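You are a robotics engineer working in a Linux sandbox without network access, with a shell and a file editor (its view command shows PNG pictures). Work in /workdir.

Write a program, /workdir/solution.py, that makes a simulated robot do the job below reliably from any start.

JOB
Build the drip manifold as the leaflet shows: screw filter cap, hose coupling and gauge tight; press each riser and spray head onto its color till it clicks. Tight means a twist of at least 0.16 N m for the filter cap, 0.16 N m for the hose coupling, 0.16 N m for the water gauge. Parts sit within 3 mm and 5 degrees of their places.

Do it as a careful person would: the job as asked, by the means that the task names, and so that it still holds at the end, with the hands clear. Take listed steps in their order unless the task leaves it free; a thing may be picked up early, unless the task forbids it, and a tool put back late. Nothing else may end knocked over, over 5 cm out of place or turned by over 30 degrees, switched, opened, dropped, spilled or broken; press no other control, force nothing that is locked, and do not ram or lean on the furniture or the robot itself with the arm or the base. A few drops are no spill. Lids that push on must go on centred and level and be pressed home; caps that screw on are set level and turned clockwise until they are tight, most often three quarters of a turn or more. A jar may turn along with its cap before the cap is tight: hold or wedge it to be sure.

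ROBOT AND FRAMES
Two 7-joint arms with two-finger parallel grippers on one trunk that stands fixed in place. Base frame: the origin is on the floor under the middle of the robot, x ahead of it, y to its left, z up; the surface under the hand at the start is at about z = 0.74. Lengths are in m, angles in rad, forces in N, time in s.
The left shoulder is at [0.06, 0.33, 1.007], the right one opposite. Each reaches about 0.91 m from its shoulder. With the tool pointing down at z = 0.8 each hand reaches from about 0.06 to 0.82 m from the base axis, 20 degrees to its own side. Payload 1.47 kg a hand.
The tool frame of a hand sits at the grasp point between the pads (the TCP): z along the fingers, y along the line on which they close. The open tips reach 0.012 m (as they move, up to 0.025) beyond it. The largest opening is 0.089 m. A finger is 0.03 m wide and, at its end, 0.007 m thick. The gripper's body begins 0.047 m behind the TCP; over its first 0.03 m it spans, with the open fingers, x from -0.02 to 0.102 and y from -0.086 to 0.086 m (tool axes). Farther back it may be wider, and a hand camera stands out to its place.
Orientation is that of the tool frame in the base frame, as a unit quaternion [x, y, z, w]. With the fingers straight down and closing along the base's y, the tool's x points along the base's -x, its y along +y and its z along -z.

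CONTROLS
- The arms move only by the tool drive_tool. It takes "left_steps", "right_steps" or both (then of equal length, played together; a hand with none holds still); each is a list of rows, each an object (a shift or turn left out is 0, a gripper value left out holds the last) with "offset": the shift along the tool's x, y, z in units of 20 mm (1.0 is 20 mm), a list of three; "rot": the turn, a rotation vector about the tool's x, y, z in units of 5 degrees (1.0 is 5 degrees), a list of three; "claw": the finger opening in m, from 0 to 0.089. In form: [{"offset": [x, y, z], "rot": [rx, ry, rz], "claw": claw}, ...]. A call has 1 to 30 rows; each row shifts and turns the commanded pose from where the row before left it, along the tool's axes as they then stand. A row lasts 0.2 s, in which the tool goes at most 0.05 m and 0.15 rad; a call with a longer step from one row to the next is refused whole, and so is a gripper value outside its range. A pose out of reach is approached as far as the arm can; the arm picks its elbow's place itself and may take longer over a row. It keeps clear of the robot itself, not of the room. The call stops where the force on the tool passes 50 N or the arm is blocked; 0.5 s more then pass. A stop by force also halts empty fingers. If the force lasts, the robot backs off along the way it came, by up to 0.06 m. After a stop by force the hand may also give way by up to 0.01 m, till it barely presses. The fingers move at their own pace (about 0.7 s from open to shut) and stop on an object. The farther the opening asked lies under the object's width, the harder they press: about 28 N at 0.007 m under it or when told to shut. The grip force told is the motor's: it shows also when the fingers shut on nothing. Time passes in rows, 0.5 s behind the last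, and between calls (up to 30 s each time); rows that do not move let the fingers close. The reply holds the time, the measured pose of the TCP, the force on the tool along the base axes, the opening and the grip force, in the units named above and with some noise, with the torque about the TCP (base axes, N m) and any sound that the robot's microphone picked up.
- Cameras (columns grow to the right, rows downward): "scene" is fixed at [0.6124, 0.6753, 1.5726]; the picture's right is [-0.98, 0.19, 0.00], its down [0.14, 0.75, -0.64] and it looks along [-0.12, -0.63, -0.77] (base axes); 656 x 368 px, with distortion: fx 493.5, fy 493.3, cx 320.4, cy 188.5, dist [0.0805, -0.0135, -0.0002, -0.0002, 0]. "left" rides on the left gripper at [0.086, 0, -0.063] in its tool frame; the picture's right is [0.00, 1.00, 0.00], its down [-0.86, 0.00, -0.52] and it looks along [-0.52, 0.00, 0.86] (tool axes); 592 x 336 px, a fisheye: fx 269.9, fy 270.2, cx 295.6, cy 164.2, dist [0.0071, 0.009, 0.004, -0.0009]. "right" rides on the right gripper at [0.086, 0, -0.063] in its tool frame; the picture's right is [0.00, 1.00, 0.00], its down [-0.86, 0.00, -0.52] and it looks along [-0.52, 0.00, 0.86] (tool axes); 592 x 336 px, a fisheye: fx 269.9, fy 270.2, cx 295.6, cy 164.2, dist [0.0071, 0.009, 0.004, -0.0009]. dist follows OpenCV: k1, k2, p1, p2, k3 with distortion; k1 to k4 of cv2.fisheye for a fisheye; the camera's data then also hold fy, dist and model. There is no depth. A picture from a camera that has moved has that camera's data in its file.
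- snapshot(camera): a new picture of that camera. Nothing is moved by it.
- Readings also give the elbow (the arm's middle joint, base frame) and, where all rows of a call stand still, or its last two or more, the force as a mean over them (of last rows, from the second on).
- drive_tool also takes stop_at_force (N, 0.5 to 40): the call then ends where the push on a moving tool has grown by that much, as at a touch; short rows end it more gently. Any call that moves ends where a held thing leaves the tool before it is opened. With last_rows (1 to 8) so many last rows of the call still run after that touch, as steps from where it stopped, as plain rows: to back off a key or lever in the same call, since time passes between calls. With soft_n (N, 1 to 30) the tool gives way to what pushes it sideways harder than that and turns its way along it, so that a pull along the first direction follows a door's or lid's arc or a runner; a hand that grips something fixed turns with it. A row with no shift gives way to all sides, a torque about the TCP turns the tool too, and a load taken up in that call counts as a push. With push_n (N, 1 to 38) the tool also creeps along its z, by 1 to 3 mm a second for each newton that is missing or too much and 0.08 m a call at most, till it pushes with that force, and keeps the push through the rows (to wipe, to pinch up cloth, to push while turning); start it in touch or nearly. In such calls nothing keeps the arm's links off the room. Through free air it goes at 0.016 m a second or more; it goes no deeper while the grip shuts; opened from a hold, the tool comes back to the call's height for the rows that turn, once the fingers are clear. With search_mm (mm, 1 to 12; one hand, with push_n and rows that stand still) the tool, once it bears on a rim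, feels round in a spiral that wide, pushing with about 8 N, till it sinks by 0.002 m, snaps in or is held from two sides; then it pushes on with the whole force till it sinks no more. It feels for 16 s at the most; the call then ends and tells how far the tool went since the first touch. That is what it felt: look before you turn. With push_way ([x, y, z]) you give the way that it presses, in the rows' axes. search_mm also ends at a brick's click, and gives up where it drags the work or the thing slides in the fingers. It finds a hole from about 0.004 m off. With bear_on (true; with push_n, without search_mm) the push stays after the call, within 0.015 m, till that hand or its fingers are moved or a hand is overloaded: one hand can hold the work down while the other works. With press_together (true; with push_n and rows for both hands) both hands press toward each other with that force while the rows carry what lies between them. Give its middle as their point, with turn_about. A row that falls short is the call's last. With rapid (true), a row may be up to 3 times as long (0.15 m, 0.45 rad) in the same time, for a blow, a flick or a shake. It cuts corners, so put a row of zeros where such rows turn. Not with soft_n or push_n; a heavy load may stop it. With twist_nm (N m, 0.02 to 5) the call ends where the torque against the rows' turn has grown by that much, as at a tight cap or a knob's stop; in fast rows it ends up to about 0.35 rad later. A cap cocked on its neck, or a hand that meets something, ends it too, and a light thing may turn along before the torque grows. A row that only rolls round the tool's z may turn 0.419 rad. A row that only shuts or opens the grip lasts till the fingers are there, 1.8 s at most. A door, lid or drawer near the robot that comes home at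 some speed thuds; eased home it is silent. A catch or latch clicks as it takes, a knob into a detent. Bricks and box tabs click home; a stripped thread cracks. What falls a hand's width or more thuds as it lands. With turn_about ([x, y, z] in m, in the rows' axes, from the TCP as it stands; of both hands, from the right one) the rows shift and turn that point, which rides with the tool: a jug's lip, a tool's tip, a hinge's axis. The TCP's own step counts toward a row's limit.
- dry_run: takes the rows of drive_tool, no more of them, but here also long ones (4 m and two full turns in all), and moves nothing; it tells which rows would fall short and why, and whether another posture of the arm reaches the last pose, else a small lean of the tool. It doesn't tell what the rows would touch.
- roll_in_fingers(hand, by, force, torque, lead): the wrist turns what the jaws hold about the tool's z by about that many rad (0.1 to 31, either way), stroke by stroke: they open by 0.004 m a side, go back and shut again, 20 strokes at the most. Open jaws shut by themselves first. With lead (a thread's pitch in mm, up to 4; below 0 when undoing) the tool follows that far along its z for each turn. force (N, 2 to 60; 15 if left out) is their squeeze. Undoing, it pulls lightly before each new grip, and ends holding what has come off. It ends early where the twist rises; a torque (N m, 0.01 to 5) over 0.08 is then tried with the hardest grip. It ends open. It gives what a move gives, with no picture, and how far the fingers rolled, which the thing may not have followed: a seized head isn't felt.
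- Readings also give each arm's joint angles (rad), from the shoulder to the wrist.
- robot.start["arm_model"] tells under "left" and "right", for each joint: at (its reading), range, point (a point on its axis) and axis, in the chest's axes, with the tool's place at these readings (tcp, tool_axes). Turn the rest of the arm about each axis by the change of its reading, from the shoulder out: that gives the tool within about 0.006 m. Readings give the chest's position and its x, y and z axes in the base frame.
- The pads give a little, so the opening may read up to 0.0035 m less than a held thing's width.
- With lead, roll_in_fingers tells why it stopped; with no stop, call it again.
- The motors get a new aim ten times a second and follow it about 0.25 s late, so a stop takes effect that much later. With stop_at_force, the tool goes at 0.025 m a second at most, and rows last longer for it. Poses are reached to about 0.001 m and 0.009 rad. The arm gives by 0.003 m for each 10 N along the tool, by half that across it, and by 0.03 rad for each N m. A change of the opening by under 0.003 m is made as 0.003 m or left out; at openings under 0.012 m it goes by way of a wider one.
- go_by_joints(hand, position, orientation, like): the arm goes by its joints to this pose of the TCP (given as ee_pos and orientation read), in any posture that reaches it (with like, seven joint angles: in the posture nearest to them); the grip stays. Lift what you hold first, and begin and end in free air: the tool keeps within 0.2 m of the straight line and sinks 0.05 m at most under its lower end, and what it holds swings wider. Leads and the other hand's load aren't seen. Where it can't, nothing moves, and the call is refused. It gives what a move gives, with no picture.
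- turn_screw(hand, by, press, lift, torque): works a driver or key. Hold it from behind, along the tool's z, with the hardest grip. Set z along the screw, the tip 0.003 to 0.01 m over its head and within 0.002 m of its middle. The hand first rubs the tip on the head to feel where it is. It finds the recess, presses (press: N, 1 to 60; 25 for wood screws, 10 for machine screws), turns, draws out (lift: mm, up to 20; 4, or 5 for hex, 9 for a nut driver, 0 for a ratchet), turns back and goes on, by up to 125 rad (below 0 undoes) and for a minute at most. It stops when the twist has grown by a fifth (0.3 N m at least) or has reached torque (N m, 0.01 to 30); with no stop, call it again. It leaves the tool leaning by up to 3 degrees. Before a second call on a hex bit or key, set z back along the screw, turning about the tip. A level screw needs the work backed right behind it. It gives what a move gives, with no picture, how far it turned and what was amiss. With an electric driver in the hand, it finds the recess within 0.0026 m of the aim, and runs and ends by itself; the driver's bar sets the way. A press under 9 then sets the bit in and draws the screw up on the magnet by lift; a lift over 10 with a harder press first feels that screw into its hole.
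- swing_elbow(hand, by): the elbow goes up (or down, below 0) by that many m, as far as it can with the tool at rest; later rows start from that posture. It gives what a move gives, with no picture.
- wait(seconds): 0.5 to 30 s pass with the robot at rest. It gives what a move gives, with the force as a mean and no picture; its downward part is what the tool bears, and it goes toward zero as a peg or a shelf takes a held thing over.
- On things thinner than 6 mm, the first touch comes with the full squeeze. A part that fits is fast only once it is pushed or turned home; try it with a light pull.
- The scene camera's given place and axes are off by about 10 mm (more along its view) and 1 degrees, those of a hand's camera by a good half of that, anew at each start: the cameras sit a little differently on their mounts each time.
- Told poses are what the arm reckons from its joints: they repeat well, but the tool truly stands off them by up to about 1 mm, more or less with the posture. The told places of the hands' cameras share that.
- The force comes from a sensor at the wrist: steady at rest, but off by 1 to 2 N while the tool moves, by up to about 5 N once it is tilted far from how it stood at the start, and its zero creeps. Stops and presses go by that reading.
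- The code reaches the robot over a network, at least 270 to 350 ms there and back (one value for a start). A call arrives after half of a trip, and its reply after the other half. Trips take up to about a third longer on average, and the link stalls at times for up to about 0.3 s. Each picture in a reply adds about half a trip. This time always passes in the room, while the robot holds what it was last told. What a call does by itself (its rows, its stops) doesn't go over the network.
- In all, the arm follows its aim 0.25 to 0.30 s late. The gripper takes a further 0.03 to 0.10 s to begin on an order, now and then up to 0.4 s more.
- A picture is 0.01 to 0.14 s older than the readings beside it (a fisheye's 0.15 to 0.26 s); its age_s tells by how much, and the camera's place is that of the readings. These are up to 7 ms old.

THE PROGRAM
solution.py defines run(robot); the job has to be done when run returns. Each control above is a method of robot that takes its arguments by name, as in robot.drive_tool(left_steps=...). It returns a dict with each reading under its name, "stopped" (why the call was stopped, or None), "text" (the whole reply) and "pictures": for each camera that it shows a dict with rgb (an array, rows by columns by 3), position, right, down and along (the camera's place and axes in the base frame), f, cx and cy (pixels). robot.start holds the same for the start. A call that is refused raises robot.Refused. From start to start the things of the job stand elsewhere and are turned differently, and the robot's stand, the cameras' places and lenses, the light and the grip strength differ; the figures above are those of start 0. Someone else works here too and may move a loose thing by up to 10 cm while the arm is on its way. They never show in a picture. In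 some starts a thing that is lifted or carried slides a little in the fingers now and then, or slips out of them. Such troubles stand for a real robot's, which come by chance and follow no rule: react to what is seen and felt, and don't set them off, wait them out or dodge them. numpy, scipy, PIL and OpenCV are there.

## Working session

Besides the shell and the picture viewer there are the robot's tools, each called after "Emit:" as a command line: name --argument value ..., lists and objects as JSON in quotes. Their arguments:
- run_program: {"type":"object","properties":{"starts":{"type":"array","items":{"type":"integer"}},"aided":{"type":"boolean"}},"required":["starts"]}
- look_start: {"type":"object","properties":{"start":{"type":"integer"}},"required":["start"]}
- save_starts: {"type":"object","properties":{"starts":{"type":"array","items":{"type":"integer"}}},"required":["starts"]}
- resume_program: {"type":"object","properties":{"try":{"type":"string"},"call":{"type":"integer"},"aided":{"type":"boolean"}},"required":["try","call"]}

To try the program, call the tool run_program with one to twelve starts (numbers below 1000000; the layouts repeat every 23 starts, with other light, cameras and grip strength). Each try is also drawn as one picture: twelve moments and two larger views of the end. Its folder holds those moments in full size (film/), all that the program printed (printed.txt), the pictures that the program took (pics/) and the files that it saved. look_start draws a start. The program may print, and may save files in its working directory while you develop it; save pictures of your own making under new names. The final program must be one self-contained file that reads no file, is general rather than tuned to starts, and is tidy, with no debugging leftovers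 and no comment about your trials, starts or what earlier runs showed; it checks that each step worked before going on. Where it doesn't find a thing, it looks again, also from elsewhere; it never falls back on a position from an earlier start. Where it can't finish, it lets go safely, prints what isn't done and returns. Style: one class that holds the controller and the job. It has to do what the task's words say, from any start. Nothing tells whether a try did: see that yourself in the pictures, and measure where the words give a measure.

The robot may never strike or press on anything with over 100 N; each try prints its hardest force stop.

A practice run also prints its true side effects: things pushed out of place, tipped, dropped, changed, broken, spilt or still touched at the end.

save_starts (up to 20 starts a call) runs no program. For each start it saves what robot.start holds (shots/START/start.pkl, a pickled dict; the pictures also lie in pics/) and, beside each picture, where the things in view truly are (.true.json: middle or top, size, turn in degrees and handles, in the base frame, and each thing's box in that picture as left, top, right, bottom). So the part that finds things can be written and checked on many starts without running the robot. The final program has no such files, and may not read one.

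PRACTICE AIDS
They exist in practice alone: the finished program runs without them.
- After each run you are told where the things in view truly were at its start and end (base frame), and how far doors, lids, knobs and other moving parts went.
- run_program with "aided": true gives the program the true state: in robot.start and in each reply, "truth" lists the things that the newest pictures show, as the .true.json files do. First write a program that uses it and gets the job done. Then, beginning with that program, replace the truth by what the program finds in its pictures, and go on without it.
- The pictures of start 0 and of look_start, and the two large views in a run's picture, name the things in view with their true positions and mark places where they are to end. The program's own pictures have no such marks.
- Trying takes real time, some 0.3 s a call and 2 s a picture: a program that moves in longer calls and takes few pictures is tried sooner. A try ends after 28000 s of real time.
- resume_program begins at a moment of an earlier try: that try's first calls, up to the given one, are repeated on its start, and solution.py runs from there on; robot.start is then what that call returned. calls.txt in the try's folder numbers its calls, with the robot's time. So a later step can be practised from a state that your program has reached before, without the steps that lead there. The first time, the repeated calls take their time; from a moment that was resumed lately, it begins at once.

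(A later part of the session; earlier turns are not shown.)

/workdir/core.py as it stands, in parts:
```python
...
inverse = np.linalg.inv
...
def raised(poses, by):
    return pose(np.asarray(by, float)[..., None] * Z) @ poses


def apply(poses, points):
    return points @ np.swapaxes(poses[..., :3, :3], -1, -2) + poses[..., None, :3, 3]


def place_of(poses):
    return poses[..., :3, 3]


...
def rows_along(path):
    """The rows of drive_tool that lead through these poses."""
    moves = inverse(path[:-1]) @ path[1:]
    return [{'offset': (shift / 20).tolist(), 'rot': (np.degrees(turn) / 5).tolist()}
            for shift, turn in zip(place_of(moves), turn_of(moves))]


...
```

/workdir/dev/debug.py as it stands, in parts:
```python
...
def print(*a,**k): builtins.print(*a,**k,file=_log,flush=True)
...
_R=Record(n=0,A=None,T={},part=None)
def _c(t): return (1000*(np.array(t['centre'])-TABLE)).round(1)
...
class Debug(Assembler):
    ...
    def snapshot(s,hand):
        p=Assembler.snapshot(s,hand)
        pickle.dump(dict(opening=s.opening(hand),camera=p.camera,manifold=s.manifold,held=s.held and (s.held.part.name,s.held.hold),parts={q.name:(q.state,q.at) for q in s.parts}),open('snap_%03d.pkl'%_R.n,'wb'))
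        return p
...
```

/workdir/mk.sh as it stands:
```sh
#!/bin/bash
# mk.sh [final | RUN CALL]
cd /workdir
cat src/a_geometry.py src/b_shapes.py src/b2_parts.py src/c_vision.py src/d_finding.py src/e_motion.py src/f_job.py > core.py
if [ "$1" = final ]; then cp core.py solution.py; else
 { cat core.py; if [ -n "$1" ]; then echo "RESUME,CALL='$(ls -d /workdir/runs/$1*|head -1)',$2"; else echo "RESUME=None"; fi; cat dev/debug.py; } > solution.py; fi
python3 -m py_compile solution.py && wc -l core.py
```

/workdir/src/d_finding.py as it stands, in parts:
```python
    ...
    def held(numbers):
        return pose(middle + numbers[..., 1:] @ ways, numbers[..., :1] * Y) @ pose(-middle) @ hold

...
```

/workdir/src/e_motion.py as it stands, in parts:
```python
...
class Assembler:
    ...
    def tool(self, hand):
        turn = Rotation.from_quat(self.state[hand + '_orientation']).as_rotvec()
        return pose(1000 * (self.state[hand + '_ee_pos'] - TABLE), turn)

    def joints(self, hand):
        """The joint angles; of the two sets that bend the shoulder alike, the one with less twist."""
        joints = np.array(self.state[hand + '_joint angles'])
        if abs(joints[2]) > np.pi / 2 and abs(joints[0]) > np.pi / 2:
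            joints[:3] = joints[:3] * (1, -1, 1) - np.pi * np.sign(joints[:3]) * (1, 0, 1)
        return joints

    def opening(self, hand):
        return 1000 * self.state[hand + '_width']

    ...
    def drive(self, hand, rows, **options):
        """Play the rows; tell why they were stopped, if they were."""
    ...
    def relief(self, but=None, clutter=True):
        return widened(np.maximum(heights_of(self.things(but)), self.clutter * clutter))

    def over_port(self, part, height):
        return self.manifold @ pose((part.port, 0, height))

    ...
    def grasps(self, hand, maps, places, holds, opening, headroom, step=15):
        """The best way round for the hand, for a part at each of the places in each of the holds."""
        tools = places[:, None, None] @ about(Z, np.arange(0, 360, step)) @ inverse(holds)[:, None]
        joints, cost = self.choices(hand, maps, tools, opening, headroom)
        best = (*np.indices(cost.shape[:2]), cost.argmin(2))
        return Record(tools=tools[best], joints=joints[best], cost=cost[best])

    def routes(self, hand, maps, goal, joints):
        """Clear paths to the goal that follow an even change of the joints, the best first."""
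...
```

Emit:
run_program --starts '[46,47,50,51,52,53]' --aided true

```text
start 46: the program ran to its end; ended at 1401 s after 725 calls; force stops 0; side effects: none; picture: runs/022_start46/film.png
truly, at the start (base frame, m): drip manifold middle [0.683, -0.013, 0.78], turned -135.0 degrees; filter screen middle [0.607, 0.037, 0.763], turned 178.0 degrees; filter cap middle [0.767, 0.223, 0.754], turned -107.0 degrees; hose coupling middle [0.682, 0.242, 0.753], turned 143.0 degrees; water gauge middle [0.503, 0.082, 0.759], turned 14.0 degrees; red riser middle [0.509, -0.045, 0.748], turned -133.0 degrees; red spray head middle [0.367, -0.039, 0.748], turned 33.0 degrees; yellow riser middle [0.498, -0.231, 0.787], turned -141.0 degrees; yellow spray head middle [0.591, 0.138, 0.748], turned -113.0 degrees; green riser middle [0.396, -0.105, 0.795], turned -141.0 degrees; green spray head middle [0.327, -0.08, 0.748], turned 26.0 degrees; blue riser middle [0.464, -0.189, 0.802], turned -141.0 degrees; blue spray head middle [0.543, -0.319, 0.748], turned -50.0 degrees; riser block middle [0.447, -0.168, 0.749], turned -141.0 degrees; gauge block middle [0.654, 0.152, 0.748], turned -135.0 degrees; manifold leaflet middle [0.787, -0.13, 0.873], turned -135.0 degrees
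truly, at the end (base frame, m): drip manifold middle [0.68, -0.01, 0.78], turned -134.0 degrees; filter cap middle [0.74, 0.051, 0.824], turned -116.0 degrees; hose coupling middle [0.785, 0.097, 0.822], turned 123.0 degrees; water gauge middle [0.691, 0.001, 0.813], turned -32.0 degrees; red riser middle [0.652, -0.038, 0.823], turned 137.0 degrees; red spray head middle [0.652, -0.038, 0.858], turned 108.0 degrees; yellow riser middle [0.627, -0.065, 0.831], turned 176.0 degrees; yellow spray head middle [0.627, -0.065, 0.873], turned 166.0 degrees; green riser middle [0.601, -0.091, 0.838], turned -164.0 degrees; green spray head middle [0.601, -0.091, 0.888], turned 135.0 degrees; blue riser middle [0.575, -0.118, 0.846], turned -141.0 degrees; blue spray head middle [0.575, -0.118, 0.903], turned 151.0 degrees
Setback: the water gauge slipped from the fingers.
Setback: the red spray head has not clicked.
Setback: the yellow spray head does not go onto its port.
The manifold is built.
END t 1400.6 cpu 29 rss 141

start 47: the program ran to its end; ended at 1460 s after 778 calls; force stops 0; side effects: none; picture: runs/022_start47/film.png
truly, at the start (base frame, m): drip manifold middle [0.682, -0.085, 0.78], turned -90.0 degrees; filter screen middle [0.571, 0.181, 0.763], turned 80.0 degrees; filter cap middle [0.807, 0.222, 0.754], turned 157.0 degrees; hose coupling middle [0.555, -0.079, 0.753], turned 108.0 degrees; water gauge middle [0.502, 0.085, 0.759], turned -152.0 degrees; red riser middle [0.816, -0.35, 0.748], turned -97.0 degrees; red spray head middle [0.603, -0.128, 0.748], turned 94.0 degrees; yellow riser middle [0.653, -0.332, 0.787], turned -93.0 degrees; yellow spray head middle [0.666, 0.185, 0.748], turned 120.0 degrees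; green riser middle [0.491, -0.324, 0.795], turned -93.0 degrees; green spray head middle [0.605, -0.204, 0.748], turned 5.0 degrees; blue riser middle [0.599, -0.33, 0.802], turned -93.0 degrees; blue spray head middle [0.626, 0.214, 0.748], turned -108.0 degrees; riser block middle [0.572, -0.328, 0.749], turned -93.0 degrees; gauge block middle [0.555, 0.02, 0.748], turned -90.0 degrees; thumb nut middle [0.54, 0.363, 0.747], turned -90.0 degrees
truly, at the end (base frame, m): drip manifold middle [0.683, -0.085, 0.78], turned -90.0 degrees; filter cap middle [0.684, 0.0, 0.824], turned 124.0 degrees; hose coupling middle [0.684, 0.065, 0.822], turned 103.0 degrees; water gauge middle [0.683, -0.07, 0.813], turned -137.0 degrees; red riser middle [0.683, -0.125, 0.823], turned -167.0 degrees; red spray head middle [0.603, -0.128, 0.748], turned 94.0 degrees; yellow riser middle [0.653, -0.332, 0.788], turned -110.0 degrees; yellow spray head middle [0.666, 0.185, 0.748], turned 120.0 degrees; green riser middle [0.491, -0.324, 0.795], turned -93.0 degrees; green spray head middle [0.605, -0.204, 0.748], turned 5.0 degrees; blue riser middle [0.599, -0.33, 0.802], turned -93.0 degrees; blue spray head middle [0.626, 0.214, 0.748], turned -108.0 degrees; end cap middle [0.52, 0.45, 0.747], turned -90.0 degrees; thumb nut middle [0.54, 0.363, 0.747], turned -90.0 degrees; shaft bridge middle [0.525, 0.645, 0.745], turned -90.0 degrees; chain sprocket middle [0.598, 0.465, 0.749], turned -90.0 degrees
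where to be seen.
Setback: the yellow riser is nowhere to be seen.
Setback: the yellow riser is nowhere to be seen.
Setback: the yellow riser is nowhere to be seen.
Setback: the yellow riser is nowhere to be seen.
Setback: the yellow riser is nowhere to be seen.
Setback: the yellow riser is nowhere to be seen.
Setback: the yellow riser is nowhere to be seen.
Setback: the yellow riser is nowhere to be seen.
Setback: the yellow riser is nowhere to be seen.
Setback: the yellow riser is nowhere to be seen.
Setback: the yellow riser is nowhere to be seen.
Setback: the yellow riser is nowhere to be seen.
Setback: the yellow riser is nowhere to be seen.
Setback: the yellow riser is nowhere to be seen.
Setback: the yellow riser is nowhere to be seen.
Not done: yellow riser, green riser, blue riser, red spray head, yellow spray head, green spray head, blue spray head.
END t 1459.8 cpu 60 rss 141

start 50: the program ran to its end; ended at 1598 s after 838 calls; force stops 0; side effects: wj dr head red on the floor; picture: runs/022_start50/film.png
truly, at the start (base frame, m): drip manifold middle [0.679, -0.089, 0.78], turned -89.0 degrees; filter screen middle [0.527, 0.16, 0.763], turned 108.0 degrees; filter cap middle [0.593, 0.163, 0.754], turned 1.0 degrees; hose coupling middle [0.576, -0.168, 0.753], turned -101.0 degrees; water gauge middle [0.552, -0.095, 0.759], turned -32.0 degrees; red riser middle [0.518, -0.203, 0.748], turned 151.0 degrees; red spray head middle [0.588, -0.266, 0.748], turned 108.0 degrees; yellow riser middle [0.692, -0.339, 0.787], turned -87.0 degrees; yellow spray head middle [0.604, 0.219, 0.748], turned -120.0 degrees; green riser middle [0.53, -0.347, 0.795], turned -87.0 degrees; green spray head middle [0.733, -0.416, 0.748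], turned -15.0 degrees; blue riser middle [0.638, -0.342, 0.802], turned -87.0 degrees; blue spray head middle [0.677, 0.146, 0.748], turned -33.0 degrees; riser block middle [0.611, -0.343, 0.749], turned -87.0 degrees; gauge block middle [0.555, 0.02, 0.748], turned -90.0 degrees
truly, at the end (base frame, m): drip manifold middle [0.676, -0.088, 0.78], turned -89.0 degrees; filter cap middle [0.674, -0.003, 0.824], turned -38.0 degrees; hose coupling middle [0.672, 0.062, 0.822], turned 177.0 degrees; water gauge middle [0.675, -0.073, 0.813], turned -49.0 degrees; red riser middle [0.677, -0.128, 0.823], turned 167.0 degrees; yellow riser middle [0.677, -0.165, 0.831], turned -44.0 degrees; yellow spray head middle [0.604, 0.219, 0.748], turned -120.0 degrees; green riser middle [0.678, -0.202, 0.838], turned -44.0 degrees; green spray head middle [0.733, -0.416, 0.748], turned -15.0 degrees; blue riser middle [0.679, -0.239, 0.846], turned -91.0 degrees; blue spray head middle [0.677, 0.146, 0.748], turned -33.0 degrees; end cap middle [0.52, 0.45, 0.747], turned -90.0 degrees; thumb nut middle [0.54, 0.363, 0.747], turned -90.0 degrees; shaft bridge middle [0.525, 0.645, 0.745], turned -90.0 degrees; chain sprocket middle [0.598, 0.465, 0.749], turned -90.0 degrees
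Setback: the red spray head slipped from the fingers.
Setback: the red spray head is nowhere to be seen.
Setback: the red spray head is nowhere to be seen.
Setback: the red spray head is nowhere to be seen.
Setback: the red spray head is nowhere to be seen.
Setback: the red spray head is nowhere to be seen.
Setback: the red spray head is nowhere to be seen.
Setback: the red spray head is nowhere to be seen.
Setback: the red spray head is nowhere to be seen.
Setback: the red spray head is nowhere to be seen.
Setback: the red spray head is nowhere to be seen.
Setback: the red spray head is nowhere to be seen.
Setback: the red spray head is nowhere to be seen.
Setback: the right hand has no clear way.
Setback: the right hand has no clear way.
Setback: the right hand has no clear way.
Not done: red spray head, yellow spray head, green spray head, blue spray head.
END t 1597.7 cpu 90 rss 141

start 51: the program ran to its end; ended at 1549 s after 822 calls; force stops 0; side effects: none; picture: runs/022_start51/film.png
truly, at the start (base frame, m): drip manifold middle [0.639, 0.129, 0.78], turned -91.0 degrees; filter screen middle [0.535, 0.14, 0.763], turned 92.0 degrees; filter cap middle [0.479, 0.374, 0.754], turned -48.0 degrees; hose coupling middle [0.478, 0.301, 0.753], turned 69.0 degrees; water gauge middle [0.673, 0.365, 0.759], turned 167.0 degrees; red riser middle [0.751, -0.191, 0.748], turned -106.0 degrees; red spray head middle [0.529, 0.041, 0.748], turned 67.0 degrees; yellow riser middle [0.651, -0.147, 0.787], turned -90.0 degrees; yellow spray head middle [0.527, -0.071, 0.748], turned 26.0 degrees; green riser middle [0.489, -0.147, 0.795], turned -90.0 degrees; green spray head middle [0.463, 0.098, 0.748], turned -8.0 degrees; blue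 riser middle [0.597, -0.147, 0.802], turned -90.0 degrees; blue spray head middle [0.717, -0.144, 0.748], turned -96.0 degrees; gauge block middle [0.505, 0.22, 0.748], turned -90.0 degrees; riser block middle [0.57, -0.147, 0.749], turned -90.0 degrees
truly, at the end (base frame, m): drip manifold middle [0.64, 0.127, 0.78], turned -91.0 degrees; filter cap middle [0.641, 0.212, 0.824], turned -102.0 degrees; hose coupling middle [0.642, 0.277, 0.822], turned 111.0 degrees; water gauge middle [0.64, 0.142, 0.813], turned 156.0 degrees; red riser middle [0.64, 0.087, 0.823], turned 162.0 degrees; red spray head middle [0.665, 0.058, 0.766], turned 67.0 degrees; yellow riser middle [0.639, 0.05, 0.831], turned -137.0 degrees; yellow spray head middle [0.527, -0.071, 0.748], turned 26.0 degrees; green riser middle [0.639, 0.013, 0.838], turned -136.0 degrees; green spray head middle [0.463, 0.098, 0.748], turned -8.0 degrees; blue riser middle [0.638, -0.024, 0.846], turned -93.0 degrees; blue spray head middle [0.717, -0.144, 0.748], turned -96.0 degrees; thumb nut middle [0.49, 0.563, 0.747], turned -90.0 degrees; end cap middle [0.47, 0.65, 0.747], turned -90.0 degrees; thumb nut middle [0.56, 0.583, 0.747], turned -90.0 degrees
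red spray head has not clicked.
Setback: the red spray head is not on its port.
Setback: the red spray head is not where it was.
Setback: the red spray head is nowhere to be seen.
Setback: the red spray head is nowhere to be seen.
Setback: the red spray head is nowhere to be seen.
Setback: the red spray head is nowhere to be seen.
Setback: the red spray head is nowhere to be seen.
Setback: the red spray head is nowhere to be seen.
Setback: the red spray head is nowhere to be seen.
Setback: the red spray head is nowhere to be seen.
Setback: the red spray head is nowhere to be seen.
Setback: the red spray head is nowhere to be seen.
Setback: the red spray head is nowhere to be seen.
Setback: the red spray head is nowhere to be seen.
Setback: the red spray head is nowhere to be seen.
Not done: red spray head, yellow spray head, green spray head, blue spray head.
END t 1548.9 cpu 90 rss 141

start 52: the program ran to its end; ended at 1561 s after 875 calls; force stops 0; side effects: wj dr head yellow is still touched; picture: runs/022_start52/film.png
truly, at the start (base frame, m): drip manifold middle [0.632, -0.035, 0.78], turned -90.0 degrees; filter screen middle [0.581, 0.256, 0.763], turned -107.0 degrees; filter cap middle [0.758, 0.28, 0.754], turned -127.0 degrees; hose coupling middle [0.419, 0.031, 0.753], turned -23.0 degrees; water gauge middle [0.525, 0.065, 0.759], turned -76.0 degrees; red riser middle [0.48, -0.205, 0.748], turned 166.0 degrees; red spray head middle [0.472, -0.021, 0.748], turned -146.0 degrees; yellow riser middle [0.647, -0.313, 0.787], turned -92.0 degrees; yellow spray head middle [0.438, -0.221, 0.748], turned 91.0 degrees; green riser middle [0.485, -0.309, 0.795], turned -92.0 degrees; green spray head middle [0.522, -0.125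, 0.748], turned -39.0 degrees; blue riser middle [0.593, -0.312, 0.802], turned -92.0 degrees; blue spray head middle [0.749, -0.349, 0.748], turned 154.0 degrees; gauge block middle [0.49, 0.052, 0.748], turned -62.0 degrees; riser block middle [0.566, -0.311, 0.749], turned -92.0 degrees
truly, at the end (base frame, m): drip manifold middle [0.629, -0.033, 0.78], turned -91.0 degrees; filter cap middle [0.63, 0.052, 0.824], turned -126.0 degrees; hose coupling middle [0.631, 0.117, 0.822], turned 173.0 degrees; water gauge middle [0.63, -0.018, 0.813], turned -20.0 degrees; red riser middle [0.629, -0.073, 0.823], turned -176.0 degrees; red spray head middle [0.629, -0.073, 0.858], turned 179.0 degrees; yellow riser middle [0.629, -0.11, 0.831], turned -45.0 degrees; yellow spray head middle [0.291, 0.477, 1.108], turned 53.0 degrees; green riser middle [0.628, -0.147, 0.838], turned -62.0 degrees; green spray head middle [0.522, -0.125, 0.748], turned -39.0 degrees; blue riser middle [0.628, -0.184, 0.846], turned -91.0 degrees; blue spray head middle [0.749, -0.349, 0.748], turned 154.0 degrees; end cap middle [0.47, 0.5, 0.747], turned -90.0 degrees; thumb nut middle [0.49, 0.413, 0.747], turned -90.0 degrees; chain sprocket middle [0.548, 0.515, 0.749], turned -90.0 degrees; thumb nut middle [0.56, 0.433, 0.747], turned -90.0 degrees
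Setback: the red spray head is not where it was.
Setback: the yellow spray head does not go onto its port.
Setback: the yellow spray head slipped from the fingers.
Setback: the yellow spray head is nowhere to be seen.
Setback: the yellow spray head is nowhere to be seen.
Setback: the yellow spray head is nowhere to be seen.
Setback: the yellow spray head is nowhere to be seen.
Setback: the yellow spray head is nowhere to be seen.
Setback: the yellow spray head is nowhere to be seen.
Setback: the yellow spray head is nowhere to be seen.
Setback: the yellow spray head is nowhere to be seen.
Setback: the yellow spray head is nowhere to be seen.
Setback: the yellow spray head is nowhere to be seen.
Setback: the yellow spray head is nowhere to be seen.
Not done: yellow spray head, green spray head, blue spray head.
END t 1560.8 cpu 80 rss 141

start 53: the program ran to its end; ended at 973 s after 533 calls; force stops 0; side effects: none; picture: runs/022_start53/film.png
truly, at the start (base frame, m): drip manifold middle [0.632, -0.085, 0.78], turned -90.0 degrees; filter screen middle [0.533, 0.187, 0.763], turned 167.0 degrees; filter cap middle [0.436, -0.076, 0.754], turned -110.0 degrees; hose coupling middle [0.469, 0.145, 0.753], turned -40.0 degrees; water gauge middle [0.496, 0.262, 0.759], turned -163.0 degrees; red riser middle [0.542, -0.311, 0.748], turned -86.0 degrees; red spray head middle [0.67, 0.155, 0.748], turned -35.0 degrees; yellow riser middle [0.619, -0.367, 0.787], turned -84.0 degrees; yellow spray head middle [0.503, -0.11, 0.748], turned 75.0 degrees; green riser middle [0.458, -0.382, 0.795], turned -84.0 degrees; green spray head middle [0.682, -0.349, 0.748], turned -121.0 degrees; blue riser middle [0.566, -0.372, 0.802], turned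 -84.0 degrees; blue spray head middle [0.789, -0.332, 0.748], turned 67.0 degrees; riser block middle [0.539, -0.374, 0.749], turned -84.0 degrees; gauge block middle [0.505, 0.02, 0.748], turned -90.0 degrees; thumb nut middle [0.49, 0.363, 0.747], turned -90.0 degrees
truly, at the end (base frame, m): drip manifold middle [0.633, -0.085, 0.78], turned -90.0 degrees; filter cap middle [0.633, 0.0, 0.824], turned -73.0 degrees; hose coupling middle [0.633, 0.065, 0.822], turned 87.0 degrees; water gauge middle [0.633, -0.07, 0.813], turned -92.0 degrees; red riser middle [0.633, -0.125, 0.823], turned -152.0 degrees; red spray head middle [0.633, -0.125, 0.858], turned 150.0 degrees; yellow riser middle [0.633, -0.162, 0.831], turned -40.0 degrees; yellow spray head middle [0.633, -0.162, 0.873], turned -180.0 degrees; green riser middle [0.633, -0.199, 0.838], turned -70.0 degrees; green spray head middle [0.633, -0.199, 0.888], turned -180.0 degrees; blue riser middle [0.633, -0.236, 0.846], turned -71.0 degrees; blue spray head middle [0.633, -0.236, 0.903], turned -88.0 degrees; thumb nut middle [0.49, 0.363, 0.747], turned -90.0 degrees; chain sprocket middle [0.548, 0.465, 0.749], turned -90.0 degrees; riser block middle [0.538, -0.374, 0.749], turned -84.0 degrees; thumb nut middle [0.56, 0.383, 0.747], turned -90.0 degrees
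The manifold is built.
END t 972.5 cpu 26 rss 141
```

```bash
cd /workdir && f=runs/022_start47/log.txt; n=$(grep -m1 "^== yellow riser" $f | awk '{print $6}'); W=170 ./lg 022_start47 $n $((n+22)) | head -50; echo; grep -n "Setback" runs/022_start50/log.txt | head -1; n=$(grep -m1 "^== red spray" runs/022_start50/log.txt | awk '{print $7}');  ./lg 022_start50 $n $((n+24)) | head -50
```

```text
292 r 4 t 587.4 [680.8 -125.8 159.5] F [0. -0.7 0.4] w 0.0
== yellow riser loose call 292 t 587.4 cpu 17
 pick right width 12.5 11 slant 0 direct True clutter True z [0. 0. -1.] [0.3 0.53 -0.37 1.63 0.21 1.03 -0.19]
294 r 11 t 591.1 [653.4 -332.6 137.8] F [-0.2 -0.9 0.5] w 0.0 q [0.38 0.55 -0.48 1.62 0.28 1.04 -0.23] 
295 r 1 t 592.5 [653.5 -332.6 138.2] F [-0.3 -0.9 0.5] w 22.8
296 TRUE man [683. -85.] -90.0 TRUE part [653. -332. 47.] -93.0 0
 confirm 0.82 [653.47 -332.07 47.5] moved [-0.17 0.52 0.] axis [0. 0. 1.] 1.0
297 r 6 {'saf': 5} t 595.8 [653.6 -332.2 95.5] F [-0.3 -0.7 0.4] w 22.8
298 TRUE man [683. -85.] -90.0 TRUE part [653. -332. 47.] -93.0 0
 confirm 0.84 [653.93 -332.17 47.5] moved [0.47 -0.1 0.] axis [0. 0. 1.] 1.0
299 r 4 {'saf': 5} t 598.3 [653.8 -332.9 72.3] F [0.1 -0.8 0.4] w 22.8
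300 r 1 t 599.5 [653.7 -332.8 72.3] F [-0.1 -0.6 0.6] w 12.8
301 TRUE man [683. -85.] -90.0 TRUE part [653. -333. 48.] -93.0 0
302 r 4 t 601.9 [653.1 -332.4 127.2] F [-0.1 -0.7 0.3] w 0.0 q -0.234 ['stopped in row 4 (right hand): the held thing left the tool; the commanded pose is now the measure
Setback: the yellow riser slipped from the fingers.
== yellow riser lost call 302 t 601.9 cpu 17
304 r 18 t 606.8 [655.5 -336.6 230.5] F [-0.1 -0.6 0.3] w 0.0 q [-0.04 0.53 -0.04 1.3 0.16 1.42 -2.21] 
305 TRUE man [683. -85.] -90.0 TRUE part [653. -332. 48.] -110.0 0
 search yellow riser 0.00 None
307 r 16 t 611.8 [648.2 -334.1 230.8] F [0. -0.8 0.6] w 0.0 q [0.28 0.28 -0.34 1.74 0.17 0.97 -0.38] 
308 TRUE man [683. -85.] -90.0 TRUE part [653. -332. 48.] -110.0 0
 search yellow riser 0.00 None
310 r 16 t 617.0 [644.5 -419.4 229.7] F [-0.2 -0.5 0.5] w 0.0 q [-0.13 0.53 -0.11 1.3 0.18 1.44 -2.35] 
311 TRUE man [683. -85.] -90.0 TRUE part [653. -332. 48.] -110.0 0
 search yellow riser 0.00 None
313 r 16 t 622.1 [736.2 -407.3 230.6] F [-0.4 -0.6 0.6] w 0.0 q [0.12 0.67 -0.41 1.18 0.34 1.19 -0.55] 
314 TRUE man [683. -85.] -90.0 TRUE part [653. -332. 48.] -110.0 0
 search yellow riser 0.29 (array([386.18, -249.5 , 47.5]), array([0., 0., 1.]))

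462:Setback: the red spray head is not where it was.
377 r 4 t 718.9 [678.9 -239.8 209.6] F [-0.1 0.1 -0.1] w 0.0
== red spray head loose call 377 t 718.9 cpu 20
 pick right width 16.6 11 slant 85 direct True clutter True z [0.03 -0.08 -1.] [0.15 0.36 -0.01 1.98 -0.12 0.78 -1.67]
379 r 15 t 723.3 [588.5 -270.5 92.7] F [0. 0. -0.2] w 0.0 q [0.59 0.4 -0.49 1.99 0.15 0.78 -1.86] 
380 r 1 t 724.6 [588.6 -270.4 93.] F [0. -0.1 -0.2] w 27.9
381 TRUE man [676. -88.] -89.0 TRUE part [588. -266. 8.] 108.0 90
 confirm 0.84 [587.14 -267.06 8.3] moved [-0.78 0.4 -0.] axis [-0.32 0.95 0.] 1.0
382 r 6 {'saf': 5} t 728.0 [588.8 -269. 51.9] F [0.2 -0.1 0.] w 27.9
383 TRUE man [676. -88.] -89.0 TRUE part [607. -184. 8.] 140.0 90
 confirm 0.02 [587.18 -267.16 8.3] moved [0.04 -0.1 0.] axis [-0.32 0.95 0.] 1.0
 search red spray head 0.79 (array([605.75, -185.74, 8.3]), array([0.65, 0.76, 0.]))
Setback: the red spray head is not where it was.
== red spray head loose call 383 t 728.0 cpu 20
 pick left width 16.6 7 slant -90 direct False clutter True z [0.13 -0.11 -0.98] [0.77 1.06 -0. 0.85 -0.01 1.06 -1.51]
385 r 15 t 733.3 [288.8 -477.5 329.6] F [0.2 0. 0.2] w 27.9 q [0.13 -0.82 -0.44 2.34 -0.32 1.57 -1.76] 
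387 l 26 t 740.0 [598.1 -188.3 96.5] F [0. 0.5 0.5] w 23.5 q [0.85 1.07 -0.17 0.84 0.16 1.07 -1.57] 
388 TRUE man [676. -88.] -89.0 TRUE part [607. -184. 8.] 140.0 90
 confirm 0.83 [605.61 -184.47 8.3] moved [-0.14 1.27 -0.] axis [0.65 0.76 0.] 1.0
389 l 6 {'saf': 5} t 743.4 [599.2 -187.9 54.7] F [-0.1 0.6 0.5] w 23.5
390 TRUE man [676. -88.] -89.0 TRUE part [607. -184. 8.] 140.0 90
 confirm 0.79 [605.87 -184.32 8.3] moved [0.26 0.15 -0.] axis [0.64 0.76 0.] 1.0
391 l 4 {'saf': 5} t 746.1 [598.3 -187.6 30.5] F [-0.4 0.4 0.5] w 23.5
392 l 1 t 747.4 [598.3 -187.6 30.5] F [-0.4 0.5 0.7] w 16.8
393 TRUE man [676. -88.] -89.0 TRUE part [606. -184. 8.] 140.0 90
394 l 4 t 749.6 [598.7 -187.6 85.1] F [-0.4 0.2 0.1] w 16.8
== red spray head held call 394 t 749.6 cpu 21
 place [504.4 -36. 8.3] [1. 0. 0.] z [0. 0.34 -0.94]
396 l 12 t 753.5 [507.8 -57.5 110.5] F [-0.4 0.6 0.9] w 0.0 q [0.89 0.71 -0.14 1.36 -0.12 1.29 -2.22] ['heard: thud', 'stopped in row 10 (left hand): the held thing left the tool; the comman
Setback: the red spray head slipped from the fingers.
== red spray head lost call 396 t 753.5 cpu 22
398 l 23 t 759.5 [289.7 478.5 330.] F [0.1 0.6 0.3] w 0.0 q [0.11 -0.81 -0.44 2.33 -0.31 1.57 -1.77] 
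400 r 15 t 764.0 [510.6 -61.7 230.5] F [-0.1 0.1 0.] w 27.9 q [0.58 0.19 -0.12 1.81 0.22 1.17 -1.73] 
401 TRUE man [676. -88.] -89.0 TRUE part [114. -71. -732.] -93.0 94
 search red spray head 0.00 None
```

```bash
cd /workdir && grep -h -B3 "slipped from" runs/022_start46/log.txt runs/021_start2/log.txt | cut -c1-330 | sed -E 's/ +/ /g'; grep -h "^396 \|^302 r" runs/022_start50/log.txt runs/022_start47/log.txt | grep stopped| sed -E 's/ +/ /g' | cut -c100-; echo; n=$(grep -m1 "^== red spray head held" runs/022_start46/log.txt | awk '{print $7}');  W=150 ./lg 022_start46 $n $((n+36)) | grep -v refit
```

```text
329 l 1 t 656.2 [503.9 84.2 47.6] F [0.1 0.8 0.7] T [-0.12 -0.01 0.03] w 42.0 q -1.606 
330 snapshot left TRUE man [682. -12.] -135.0 TRUE part [504. 82. 19.] 14.0 0
331 l 4 t 658.3 [503.7 84.1 102.4] F [-0.1 0.9 0.1] T [-0.13 -0.01 0.02] w 8.4 q -1.536 ['stopped in row 4 (left hand): the held thing left the tool; the commanded pose is now the measured one']
Setback: the water gauge slipped from the fingers.
--
202 l 1 t 387.1 [477.2 381.3 44.7] F [-0.2 0.3 0.4] T [-0.05 -0.03 0.01] w 42.0 q -1.415 
203 snapshot left TRUE man [569. 116.] -95.0 TRUE part [477. 381. 19.] 179.0 0
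204 l 4 t 389.4 [477.8 381.8 99.9] F [-0.2 0.6 0.5] T [-0.08 -0.03 0. ] w 17.3 q -1.337 ['stopped in row 4 (left hand): the held thing left the tool; the commanded pose is now the measured one']
Setback: the water gauge slipped from the fingers.
4 1.36 -0.12 1.29 -2.22] ['heard: thud', 'stopped in row 10 (left hand): the held thing left the tool; the commanded pose is now the measured one']
ped in row 4 (right hand): the held thing left the tool; the commanded pose is now the measured one']

523 l 4 t 1016.7 [364.4 -40. 83.6] F [0.2 0.9 0.2] w 16.8
== red spray head held call 523 t 1016.7 cpu 21
525 l 30 t 1024.2 [559.6 -66.5 199.5] F [1. 1. 2.1] w 16.8 q [0.2 0.49 0.2 1.86 1.51 1.05 0.24] 
526 l 9 t 1026.9 [648.5 -19.5 147.] F [1.1 1.5 2.4] w 16.8 q [0.1 0.72 0.19 1.77 1.89 1.11 0.56] 
527 TRUE man [681. -11.] -135.0 TRUE part [653. -38. 150.] 105.0 0
 hold 0.58/0.62 [-2.46 0.42 2.29] -0.2 true-old [-0.66 -0.43 -0.36] tilt 0 0
528 l 4 {'saf': 4} t 1029.5 [646.8 -22.3 129.2] F [1.1 1.3 2.5] w 16.8
529 TRUE man [681. -11.] -135.0 TRUE part [652. -41. 132.] 105.0 0
 hold 0.59/0.61 [-1.11 0.1 1.35] -0.1 true-old [-1.2 -0.52 0.36] tilt 1 0
530 l 2 {'saf': 4} t 1031.5 [647.7 -21.1 127.2] F [1.2 1.5 2.6] w 16.8
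531 l 6 {'push_n': 7.6} t 1033.7 [647.8 -20.8 122.] F [-0.9 3.8 6.5] w 16.8
 foot [-0.2 -0.45 -1.08] tilt 0.5
532 l 6 {'push_n': 12.6} t 1036.0 [647.8 -20.6 120.8] F [-0.3 2.7 11.8] w 16.8
 foot [-0.32 -0.53 -2.12] tilt 1.0
533 l 6 {'push_n': 18.6} t 1038.2 [647.7 -20.8 119.9] F [-0.2 2. 17.8] w 16.8
 foot [-0.09 -0.37 -2.78] tilt 1.8
534 l 1 t 1040.0 [647.6 -20.8 119.8] F [1.2 1.3 2.6] w 28.0
535 l 4 t 1041.7 [645.5 -19. 152.4] F [1.2 1.2 2.3] w 28.0
== red spray head set call 535 t 1041.7 cpu 21
537 l 22 t 1047.7 [653.8 -39. 197.] F [0.4 0.9 0.6] w 28.0 q [0.53 0.87 -0.13 0.88 0.39 1.36 0.12] 
538 l 1 t 1049.1 [653.8 -38.9 196.9] F [0.4 1. 0.4] w 39.9
539 TRUE man [681. -11.] -135.0 TRUE part [653. -39. 123.] 105.0 2
540 l 1 t 1051.2 [653.8 -38.9 196.9] F [0.3 1. 0.4] w 0.0
541 l 5 {'saf': 4} t 1053.8 [652.5 -38.4 161.4] F [0.3 0.9 0.4] w 0.0
542 l 6 {'push_n': 10.4} t 1056.0 [653.4 -39.4 158.6] F [-1.2 1.4 10.4] w 0.0
543 l 6 {'push_n': 18.4} t 1058.2 [651.8 -42.7 156.3] F [-0.4 -1.1 16.9] w 0.0
544 l 6 {'push_n': 24.4} t 1060.4 [651.1 -44.5 155.2] F [-0.6 0. 23.9] w 0.0
545 l 6 {'push_n': 30.4} t 1062.5 [650.9 -45.1 154.3] F [-1.1 0.4 30.] w 0.0
546 l 6 {'push_n': 38.0} t 1064.7 [650.4 -45.3 154.] F [0.2 0.4 37.2] w 0.0
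547 l 6 {'push_n': 38.0} t 1067.4 [650.7 -45.8 155.6] F [-1.1 1.2 3.4] w 0.0 q 0.044 ['stopped in row 6 (left hand): the arm was blocked (hand on some
548 l 4 t 1069.1 [651.3 -45.5 194.3] F [0.3 0.9 0.4] w 0.0
Setback: the red spray head has not clicked.
== red spray head set call 548 t 1069.1 cpu 21
549 l 2 t 1070.6 [652.8 -38.9 196.2] F [0.3 1. 0.4] w 0.0
550 l 1 t 1072.2 [652.8 -39. 196.3] F [0.2 0.8 0.5] w 39.9
551 TRUE man [681. -11.] -135.0 TRUE part [652. -42. 122.] 107.0 18
552 l 1 t 1074.9 [652.8 -39. 196.3] F [0.2 1. 0.4] w 0.0
553 l 5 {'saf': 4} t 1077.5 [653. -38.2 161.4] F [0.5 0.9 0.4] w 0.0
554 l 6 {'push_n': 10.4} t 1079.6 [654.1 -38.1 158.9] F [-1.3 2.1 10.3] w 0.0
555 l 6 {'push_n': 18.4} t 1081.8 [654.2 -38.2 158.6] F [0.1 1.5 17.] w 0.0
556 l 6 {'push_n': 24.4} t 1083.9 [654.7 -37.9 158.2] F [-0.9 2.1 24.1] w 0.0
557 l 6 {'push_n': 30.4} t 1086.1 [655. -31.4 152.4] F [1.8 3.9 25.4] w 0.0 q 0.051 ['heard: snap']
558 l 4 t 1087.8 [649.6 -31.6 169.] F [0.4 0.9 0.4] w 0.0
== yellow spray head loose call 558 t 1087.8 cpu 21
 pick right width 16.6 11 slant 90 direct True clutter True z [0. 0. -1.] [0.72 1.08 0. 0.77 -0. 1.29 -0.52]
```

```bash
cd /workdir && n=$(grep -m1 "^== yellow spray head held" runs/022_start52/log.txt | awk '{print $7}'); grep -B14 -m1 "^== yellow spray head held" runs/022_start52/log.txt | grep -E "pick|confirm|TRUE" | sed -E 's/ +/ /g' | cut -c1-150;  W=140 ./lg 022_start52 $n $((n+22)) | grep -v refit; echo ...; grep -B12 -m1 "slipped" runs/022_start52/log.txt | sed -E 's/ +/ /g; s/ T \[[^]]*\]//' | cut -c1-140
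```

```text
 pick left width 16.6 11 slant -85 direct True clutter True z [ 0. -0.09 -1. ] [ 0.95 0.77 0.01 1.34 0.05 0.96 -0.62]
407 snapshot left TRUE man [631. -33.] -90.0 TRUE part [ 438. -221. 8.] 91.0 90
 confirm 0.77 [ 437.6 -221.63 8.3 ] moved [ 0.62 -1.74 -0. ] axis [-0.02 1. 0. ] 1.0
409 snapshot left TRUE man [631. -33.] -90.0 TRUE part [ 438. -221. 8.] 91.0 90
 confirm 0.84 [ 437.62 -221.53 8.3 ] moved [ 0.02 0.11 -0. ] axis [-0.02 1. 0. ] 1.0
412 snapshot left TRUE man [631. -33.] -90.0 TRUE part [ 437. -221. 9.] 178.0 90
413 l 4 t 758.5 [436.5 -224.3 83.5] F [-0.8 0.3 0.] w 16.8
== yellow spray head held call 413 t 758.5 cpu 22
415 l 21 t 764.0 [611.8 -113.9 164.2] F [-0.6 -0.2 -0.3] w 16.8 q [0.92 0.82 0.09 1.55 -1.8 1.31 -0.77] 
416 TRUE man [631. -33.] -90.0 TRUE part [630. -109. 166.] -167.0 0
 hold 0.43/0.56 [-2.71 1.35 2.2] -0.2 SLID true-old [-0.63 0.67 -1.17] tilt 0 0
417 l 4 {'saf': 4} t 766.5 [611.1 -114.6 143.] F [-0.8 0. -0.4] w 16.8
418 TRUE man [631. -33.] -90.0 TRUE part [629. -110. 145.] -167.0 0
 hold 0.53/0.53 [-1.04 0.05 0.96] -0.3 true-old [2.46 -0.96 -3.54] tilt 0 0
419 l 2 {'saf': 4} t 768.4 [610.1 -115.7 140.4] F [-0.9 -0.2 0.1] w 16.8
420 l 6 {'push_n': 5.1} t 770.5 [612.6 -114.7 136.8] F [0.1 0.6 4.2] w 16.8
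 foot [-0.17 2.33 0.58] tilt 1.0
421 l 6 {'push_n': 10.1} t 772.6 [612.4 -114.6 135.3] F [-0.6 0.4 9.] w 16.8
 foot [-0.29 2.16 -0.75] tilt 1.5
422 l 2 t 773.8 [612.2 -114.6 135.6] F [2.1 -0.6 -0.3] w 16.8
423 TRUE man [631. -33.] -90.0 TRUE part [630. -110. 138.] -166.0 1
 hold 0.29/0.35 [0.43 -0.15 4.91] 0.1 true-old [1.89 -0.99 -3.77] tilt 1 1
424 l 2 {'saf': 4} t 775.8 [609.5 -115.6 142.1] F [-0.8 0. -0.2] w 16.8
425 l 6 {'push_n': 4.8} t 777.8 [610.5 -115.1 137.2] F [-1.6 1.4 4.9] w 16.8
 foot [0.06 0.38 0.83] tilt 0.6
426 l 6 {'push_n': 9.8} t 779.9 [610.6 -115.1 136.] F [-2.1 1.2 9.3] w 16.8
 foot [0.11 0.52 -0.26] tilt 1.0
427 l 2 t 781.1 [610.3 -114.9 136.4] F [2.1 -1.7 0.2] w 16.8
428 TRUE man [630. -33.] -91.0 TRUE part [628. -110. 138.] -166.0 1
 hold 0.36/0.41 [4.6 -0.06 1.33] 0.3 true-old [3. -1.11 -3.58] tilt 0 1
429 l 2 {'saf': 4} t 783.1 [605.7 -115.7 141.2] F [-1. -0.1 -0.3] w 16.8
430 l 6 {'push_n': 4.7} t 785.1 [605.6 -115.5 139.7] F [-0.4 -0.5 4.2] w 16.8
 foot [0.34 -2.25 3.22] tilt 0.2
431 l 2 t 786.4 [605.3 -114.6 144.] F [-0.8 0.2 -0.2] w 16.8
432 TRUE man [630. -33.] -91.0 TRUE part [623. -110. 146.] -166.0 1
 hold 0.44/0.50 [0.12 -1. 10.82] 0.0 true-old [2.74 -1.1 -3.55] tilt 0 1
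433 l 2 {'saf': 4} t 788.3 [608.6 -114.2 141.1] F [-0.7 -0.2 -0.2] w 16.8
434 l 6 {'push_n': 4.8} t 790.4 [610.3 -115. 137.2] F [-1.1 0.8 4.5] w 16.8
 foot [-0.43 2.24 0.7] tilt 0.4
435 l 6 {'push_n': 9.8} t 792.4 [610.3 -114.9 136.1] F [-2.3 1. 9.2] w 16.8
 foot [-0.52 2.29 -0.22] tilt 0.8
...
512 l 2 t 909.4 [ 467.6 -211. 92.6] F [-0.5 0.1 -0.3] w 28.0 q -0.473 
513 snapshot left TRUE man [629. -33.] -91.0 TRUE part [ 468. -206. 8.] 3.0 94
 confirm 0.75 [ 468.96 -206.58 8.3 ] moved [ 0.96 1.02 -0. ] axis [0.03 1. 0. ] 0.999
514 l 6 {'stop_at_force': 5} t 912.8 [ 468.2 -209.9 52.3] F [-0.5 0.3 -0.2] w 28.0 q -0.508 
515 snapshot left TRUE man [629. -33.] -91.0 TRUE part [ 468. -206. 8.] 3.0 94
 confirm 0.79 [ 467.79 -206.63 8.3 ] moved [-1.17 -0.05 -0. ] axis [0.03 1. 0. ] 1.0
516 l 4 {'stop_at_force': 5} t 915.4 [ 468. -209.3 28.6] F [-0.5 0.3 0. ] w 28.0 q -0.496 
517 l 1 t 916.6 [ 468. -209.3 28.7] F [-0.7 0.3 0. ] w 16.8 q -0.496 
518 snapshot left TRUE man [629. -33.] -91.0 TRUE part [ 468. -206. 9.] 2.0 94
519 l 4 t 918.8 [ 467.9 -209.4 83.6] F [-0.5 0.2 -0.3] w 16.8 q -0.51 
== yellow spray head held call 519 t 918.8 cpu 28
521 l 23 t 922.0 [ 537.4 -133. 200.3] F [-0.7 -0.1 -0.1] w 8.0 q [ 0.76 0.62 0.29 1.4 -0.9 1.2 -0.68] ['stopped in row 10 (left hand): the h
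Setback: the yellow spray head slipped from the fingers.
```

```bash
cd /workdir && W=150 ./lg 022_start52 521 532 | head -12; ls runs/022_start52/film | head -20; grep -h " hold " runs/02[12]*/log.txt | wc -l; cat > dev/holds.py <<'EOF'
import sys,re,glob,numpy as np
np.set_printoptions(linewidth=200,suppress=True,precision=1)
for f in sorted(sum((glob.glob('runs/'+p+'*/log.txt') for p in sys.argv[1:]),[])):
    part=None; k=0
    for l in open(f):
        if l.startswith('=='): part=' '.join(l.split()[1:3]); k=0
        if l.startswith('      hold'):
            k+=1; v=[np.array(x.split(),float) for x in re.findall(r'\[([^\]]*)\]',l)]
            if k<=2 and len(v)>1 and ('SLID' in l or np.abs(v[1]).max()>2.0): print(f.split('/')[1][4:],part,k,l.split()[1],v[0],'SLID' if 'SLID' in l else '','true',v[1],l.split('tilt')[1].strip())
EOF
./py dev/holds.py 021 022
```

```text
521 l 23 t 922.0 [537.4 -133. 200.3] F [-0.7 -0.1 -0.1] w 8.0 q [0.76 0.62 0.29 1.4 -0.9 1.2 -0.68] ['stopped in row 10 (left hand): the held thing le
Setback: the yellow spray head slipped from the fingers.
== yellow spray head lost call 521 t 922.0 cpu 29
523 l 26 t 928.5 [290.1 478.4 330.6] F [-0.5 0.2 -0.2] w 6.0 q [-0.06 -0.76 -0.33 2.34 -0.23 1.54 -1.87] 
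525 r 14 t 932.6 [540.5 -138.4 229.5] F [-0.4 -0.2 0.1] w 0.0 q [0.41 0.19 -0.11 1.8 0.2 1.2 -1.86] 
526 TRUE man [629. -33.] -91.0 TRUE part [289. 478. 366.] 57.0 166
 search yellow spray head 0.25 (array([521.15, -124.36, 8.3]), array([-0.84, 0.54, 0.]))
528 r 16 t 937.8 [531.4 -133.9 231.] F [-0.4 -0.1 0.4] w 0.0 q [0.53 0.01 -0.13 2.07 -0.02 0.89 0.15] 
529 TRUE man [629. -33.] -91.0 TRUE part [289. 478. 366.] 57.0 166
 search yellow spray head 0.26 (array([520.36, -124.05, 8.3]), array([-0.82, 0.57, 0.]))
531 r 16 t 943.0 [502.6 -135.4 230.3] F [-0.1 -0.5 0.4] w 0.0 q [0.43 0.07 -0.1 1.95 0.19 1.16 -1.84] 
532 TRUE man [629. -33.] -91.0 TRUE part [290. 478. 366.] 57.0 167
00_0s.png
01_55s.png
02_97s.png
03_160s.png
04_258s.png
05_365s.png
06_557s.png
07_725s.png
08_893s.png
09_1104s.png
10_1288s.png
11_1561s.png
195
start0 hose coupling 1 0.63/0.73 [-2.1  0.2  1.7] SLID true [-0.3 -0.1  1.5] 0 1
start46 yellow spray 1 0.38/0.57 [-3.3  0.3 -0.3] SLID true [-1.2 -0.2 -2.9] 0 2
start46 yellow spray 2 0.55/0.55 [-0.6  0.1  0.5]  true [ 2.  -0.2 -2.5] 0 2
start50 hose coupling 1 0.62/0.70 [-0.8  0.4  2.3]  true [ 1.9 -0.9  3.5] 0 4
start50 hose coupling 2 0.65/0.69 [-0.6  0.2  2. ]  true [ 1.8 -1.2  3.6] 0 4
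start51 red riser 1 0.51/0.63 [-1.8  0.7  0.5] SLID true [0.3 1.  0.4] 0 1
start51 red riser 2 0.63/0.64 [ 0.3  0.  -0.6]  true [ 2.5  0.1 -0.3] 0 1
start52 yellow spray 1 0.43/0.56 [-2.7  1.4  2.2] SLID true [-0.6  0.7 -1.2] 0 0
start52 yellow spray 2 0.53/0.53 [-1.   0.1  1. ]  true [ 2.5 -1.  -3.5] 0 0
start53 yellow spray 1 0.52/0.55 [-1.9  0.2  1.1]  true [-2.   0.1  0.6] 0 0
```

```bash
cd /workdir && W=130 ./lg 022_start46 331 336 | grep -E "TRUE|^33"; W=130 ./lg 021_start2 204 209 | grep -E "TRUE|^20"; sed -n '520,523p' runs/022_start52/calls.txt | cut -c1-200; ls runs/022_start52 | grep -v -E "snap_|state_"; grep -h "stopped in row" runs/02[12]*/log.txt | sed -E 's/.*\[.(heard|stopped)/\1/' | sed -E 's/row [0-9]+/row/; s/(left|right) hand/hand/' | cut -c1-250 | sort | uniq -c
```

```text
331 l 4 t 658.3 [503.7 84.1 102.4] F [-0.1 0.9 0.1] w 8.4 q -1.536 ['stopped in row 4 (left hand): the held thing left the tool; t
333 l 5 t 660.8 [506.1 89. 230.6] F [0.1 0.6 0.5] w 0.0
334 TRUE man [682. -12.] -135.0 TRUE part [502. 83. 19.] 15.0 0
336 l 5 t 664.0 [501.5 80. 111.4] F [-0.2 1.1 0.] w 0.0
204 l 4 t 389.4 [477.8 381.8 99.9] F [-0.2 0.6 0.5] w 17.3 q -1.337 ['stopped in row 4 (left hand): the held thing left the tool; 
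206 l 9 t 392.5 [480.3 387.1 230.6] F [-0.3 0.4 0.3] w 0.0 q [0.22 -0.07 -0.41 2.09 0.11 1.23 -2.33] 
207 TRUE man [569. 116.] -95.0 TRUE part [477. 381. 19.] 178.0 0
209 l 5 t 395.6 [476.3 380. 109.2] F [-0.4 0.2 0.5] w 0.0
520 919.2 s dry_run
521 922.0 s drive_tool
522 922.5 s dry_run
523 928.5 s drive_tool
calls.txt
film
film.png
log.txt
maps.pkl
pics
printed.txt
solution.py
      1 heard: thud', 'stopped in row (hand): the held thing left the tool; the commanded pose is now the measured one']
      2 stopped in row (hand): the arm was blocked (hand on something outside); the commanded pose is now the measured one']
     10 stopped in row (hand): the force on the tool changed by as much as was asked; the commanded pose now lies on the row's line, as far along as the tool got"]
      4 stopped in row (hand): the held thing left the tool; the commanded pose is now the measured one']
     32 stopped in row (hand): the torque grew by the amount asked; the commanded pose is now the measured one']
```

```bash
cd /workdir; sed -i 's#cat dev/debug.py; }#cat dev/debug.py; [ -n "$3" ] \&\& cat dev/$3.py; }#' mk.sh && cat > dev/x1.py <<'EOF'
def build(s):
    part=s.held.part; _R.part=part; hand=s.held.hand; maps=s.relief()
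    way=s.grasps(hand,maps,s.over_port(part,part.seat)[None],s.held.hold[None],s.held.opening,28.5)
    rows=rows_along(s.routes(hand,maps,raised(way.tools[0,0],28.5),way.joints[0,0])[0]); s.held=None
    def show():
        p=s.snapshot(hand); t=_R.now.get(part.name)
        builtins.print(s.state['time'],place_of(p.tool).round(),'w %.1f'%s.opening(hand),t and (apply(inverse(p.tool),_c(t)[None])[0],t['tilt']),'down',-p.tool[2,:3])
    show()
    for k in range(0,len(rows),2):
        r=s.drive(hand,rows[k:k+2]+[{}]); show()
        if r: builtins.print(r); s.drive(hand,[{}]); show(); break
Debug.build=build
EOF
./mk.sh 022_start52 519 x1
```

```text
1597 core.py
```

Emit:
resume_program --try "022_start52" --call 519 --aided true

```text
start 52: the program ran to its end; ended at 941 s after 23 calls; force stops 0; side effects: wj dr head yellow is still touched; picture: runs/023_start52/film.png
truly, at the start (base frame, m): drip manifold middle [0.632, -0.035, 0.78], turned -90.0 degrees; filter screen middle [0.581, 0.256, 0.763], turned -107.0 degrees; filter cap middle [0.758, 0.28, 0.754], turned -127.0 degrees; hose coupling middle [0.419, 0.031, 0.753], turned -23.0 degrees; water gauge middle [0.525, 0.065, 0.759], turned -76.0 degrees; red riser middle [0.48, -0.205, 0.748], turned 166.0 degrees; red spray head middle [0.472, -0.021, 0.748], turned -146.0 degrees; yellow riser middle [0.647, -0.313, 0.787], turned -92.0 degrees; yellow spray head middle [0.438, -0.221, 0.748], turned 91.0 degrees; green riser middle [0.485, -0.309, 0.795], turned -92.0 degrees; green spray head middle [0.522, -0.125, 0.748], turned -39.0 degrees; blue riser middle [0.593, -0.312, 0.802], turned -92.0 degrees; blue spray head middle [0.749, -0.349, 0.748], turned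 154.0 degrees; gauge block middle [0.49, 0.052, 0.748], turned -62.0 degrees; riser block middle [0.566, -0.311, 0.749], turned -92.0 degrees
truly, at the end (base frame, m): drip manifold middle [0.629, -0.033, 0.78], turned -91.0 degrees; filter cap middle [0.63, 0.052, 0.824], turned -126.0 degrees; hose coupling middle [0.631, 0.117, 0.822], turned 173.0 degrees; water gauge middle [0.63, -0.018, 0.813], turned -20.0 degrees; red riser middle [0.629, -0.073, 0.823], turned -176.0 degrees; red spray head middle [0.629, -0.073, 0.858], turned 179.0 degrees; yellow riser middle [0.629, -0.11, 0.831], turned -45.0 degrees; yellow spray head middle [0.629, -0.11, 0.906], turned -134.0 degrees; green riser middle [0.628, -0.147, 0.838], turned -62.0 degrees; green spray head middle [0.522, -0.125, 0.748], turned -39.0 degrees; blue riser middle [0.628, -0.184, 0.846], turned -91.0 degrees; blue spray head middle [0.749, -0.349, 0.748], turned 154.0 degrees; manifold leaflet middle [0.794, -0.029, 0.873], turned -89.0 degrees; gauge block middle [0.49, 0.052, 0.748], turned -62.0 degrees; riser block middle [0.565, -0.311, 0.749], turned -92.0 degrees
918.8 [ 468. -209.   83.] w 16.8 (array([-4.86,  0.4 , 18.92]), 94) down [-0.08  0.    1.  ]
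920.9 [ 468. -209.  161.] w 16.8 (array([-4.25, -0.15, 18.78]), 94) down [-0.08  0.    1.  ]
922.8 [ 477. -196.  200.] w 16.8 (array([-3.85,  0.57, 18.51]), 94) down [-0.01  0.08  1.  ]
924.7 [ 497. -170.  200.] w 16.8 (array([-3.83,  0.36, 17.95]), 84) down [0.16 0.22 0.96]
926.7 [ 519. -148.  200.] w 16.8 (array([-4.72, -0.09, 18.7 ]), 74) down [0.33 0.33 0.89]
928.7 [ 541. -131.  200.] w 16.8 (array([-3.84, -0.05, 18.56]), 64) down [0.49 0.39 0.78]
930.6 [ 561. -118.  199.] w 16.8 (array([-4.55, -0.17, 18.62]), 53) down [0.64 0.4  0.65]
932.5 [ 578. -110.  199.] w 16.8 (array([-4.59,  0.21, 18.81]), 42) down [0.77 0.38 0.52]
934.5 [ 593. -107.  199.] w 16.8 (array([-4.85,  0.15, 17.86]), 32) down [0.88 0.3  0.38]
936.4 [ 602. -106.  199.] w 16.8 (array([-4.12, -0.33, 18.55]), 21) down [0.95 0.2  0.24]
938.4 [ 608. -108.  199.] w 16.8 (array([-4.49, -0.16, 18.67]), 12) down [0.99 0.07 0.13]
940.3 [ 610. -109.  163.] w 16.8 (array([-4.41, -0.26, 18.9 ]), 9) down [1.   0.   0.09]
END t 940.3 cpu 1 rss 96
```

```bash
cd /workdir && sed -i 's/for k in range(0,len(rows),2):/for k in range(0,len(rows),30):/; s/rows\[k:k+2\]/rows[k:k+30]/; s/if r: builtins.print(r); s.drive(hand,\[{}\]); show(); break/if r: builtins.print(r); s.drive(hand,[{}]); show(); s.grip(hand,30); show(); break/' dev/x1.py && ./mk.sh 022_start52 519 x1
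```

```text
1597 core.py
```

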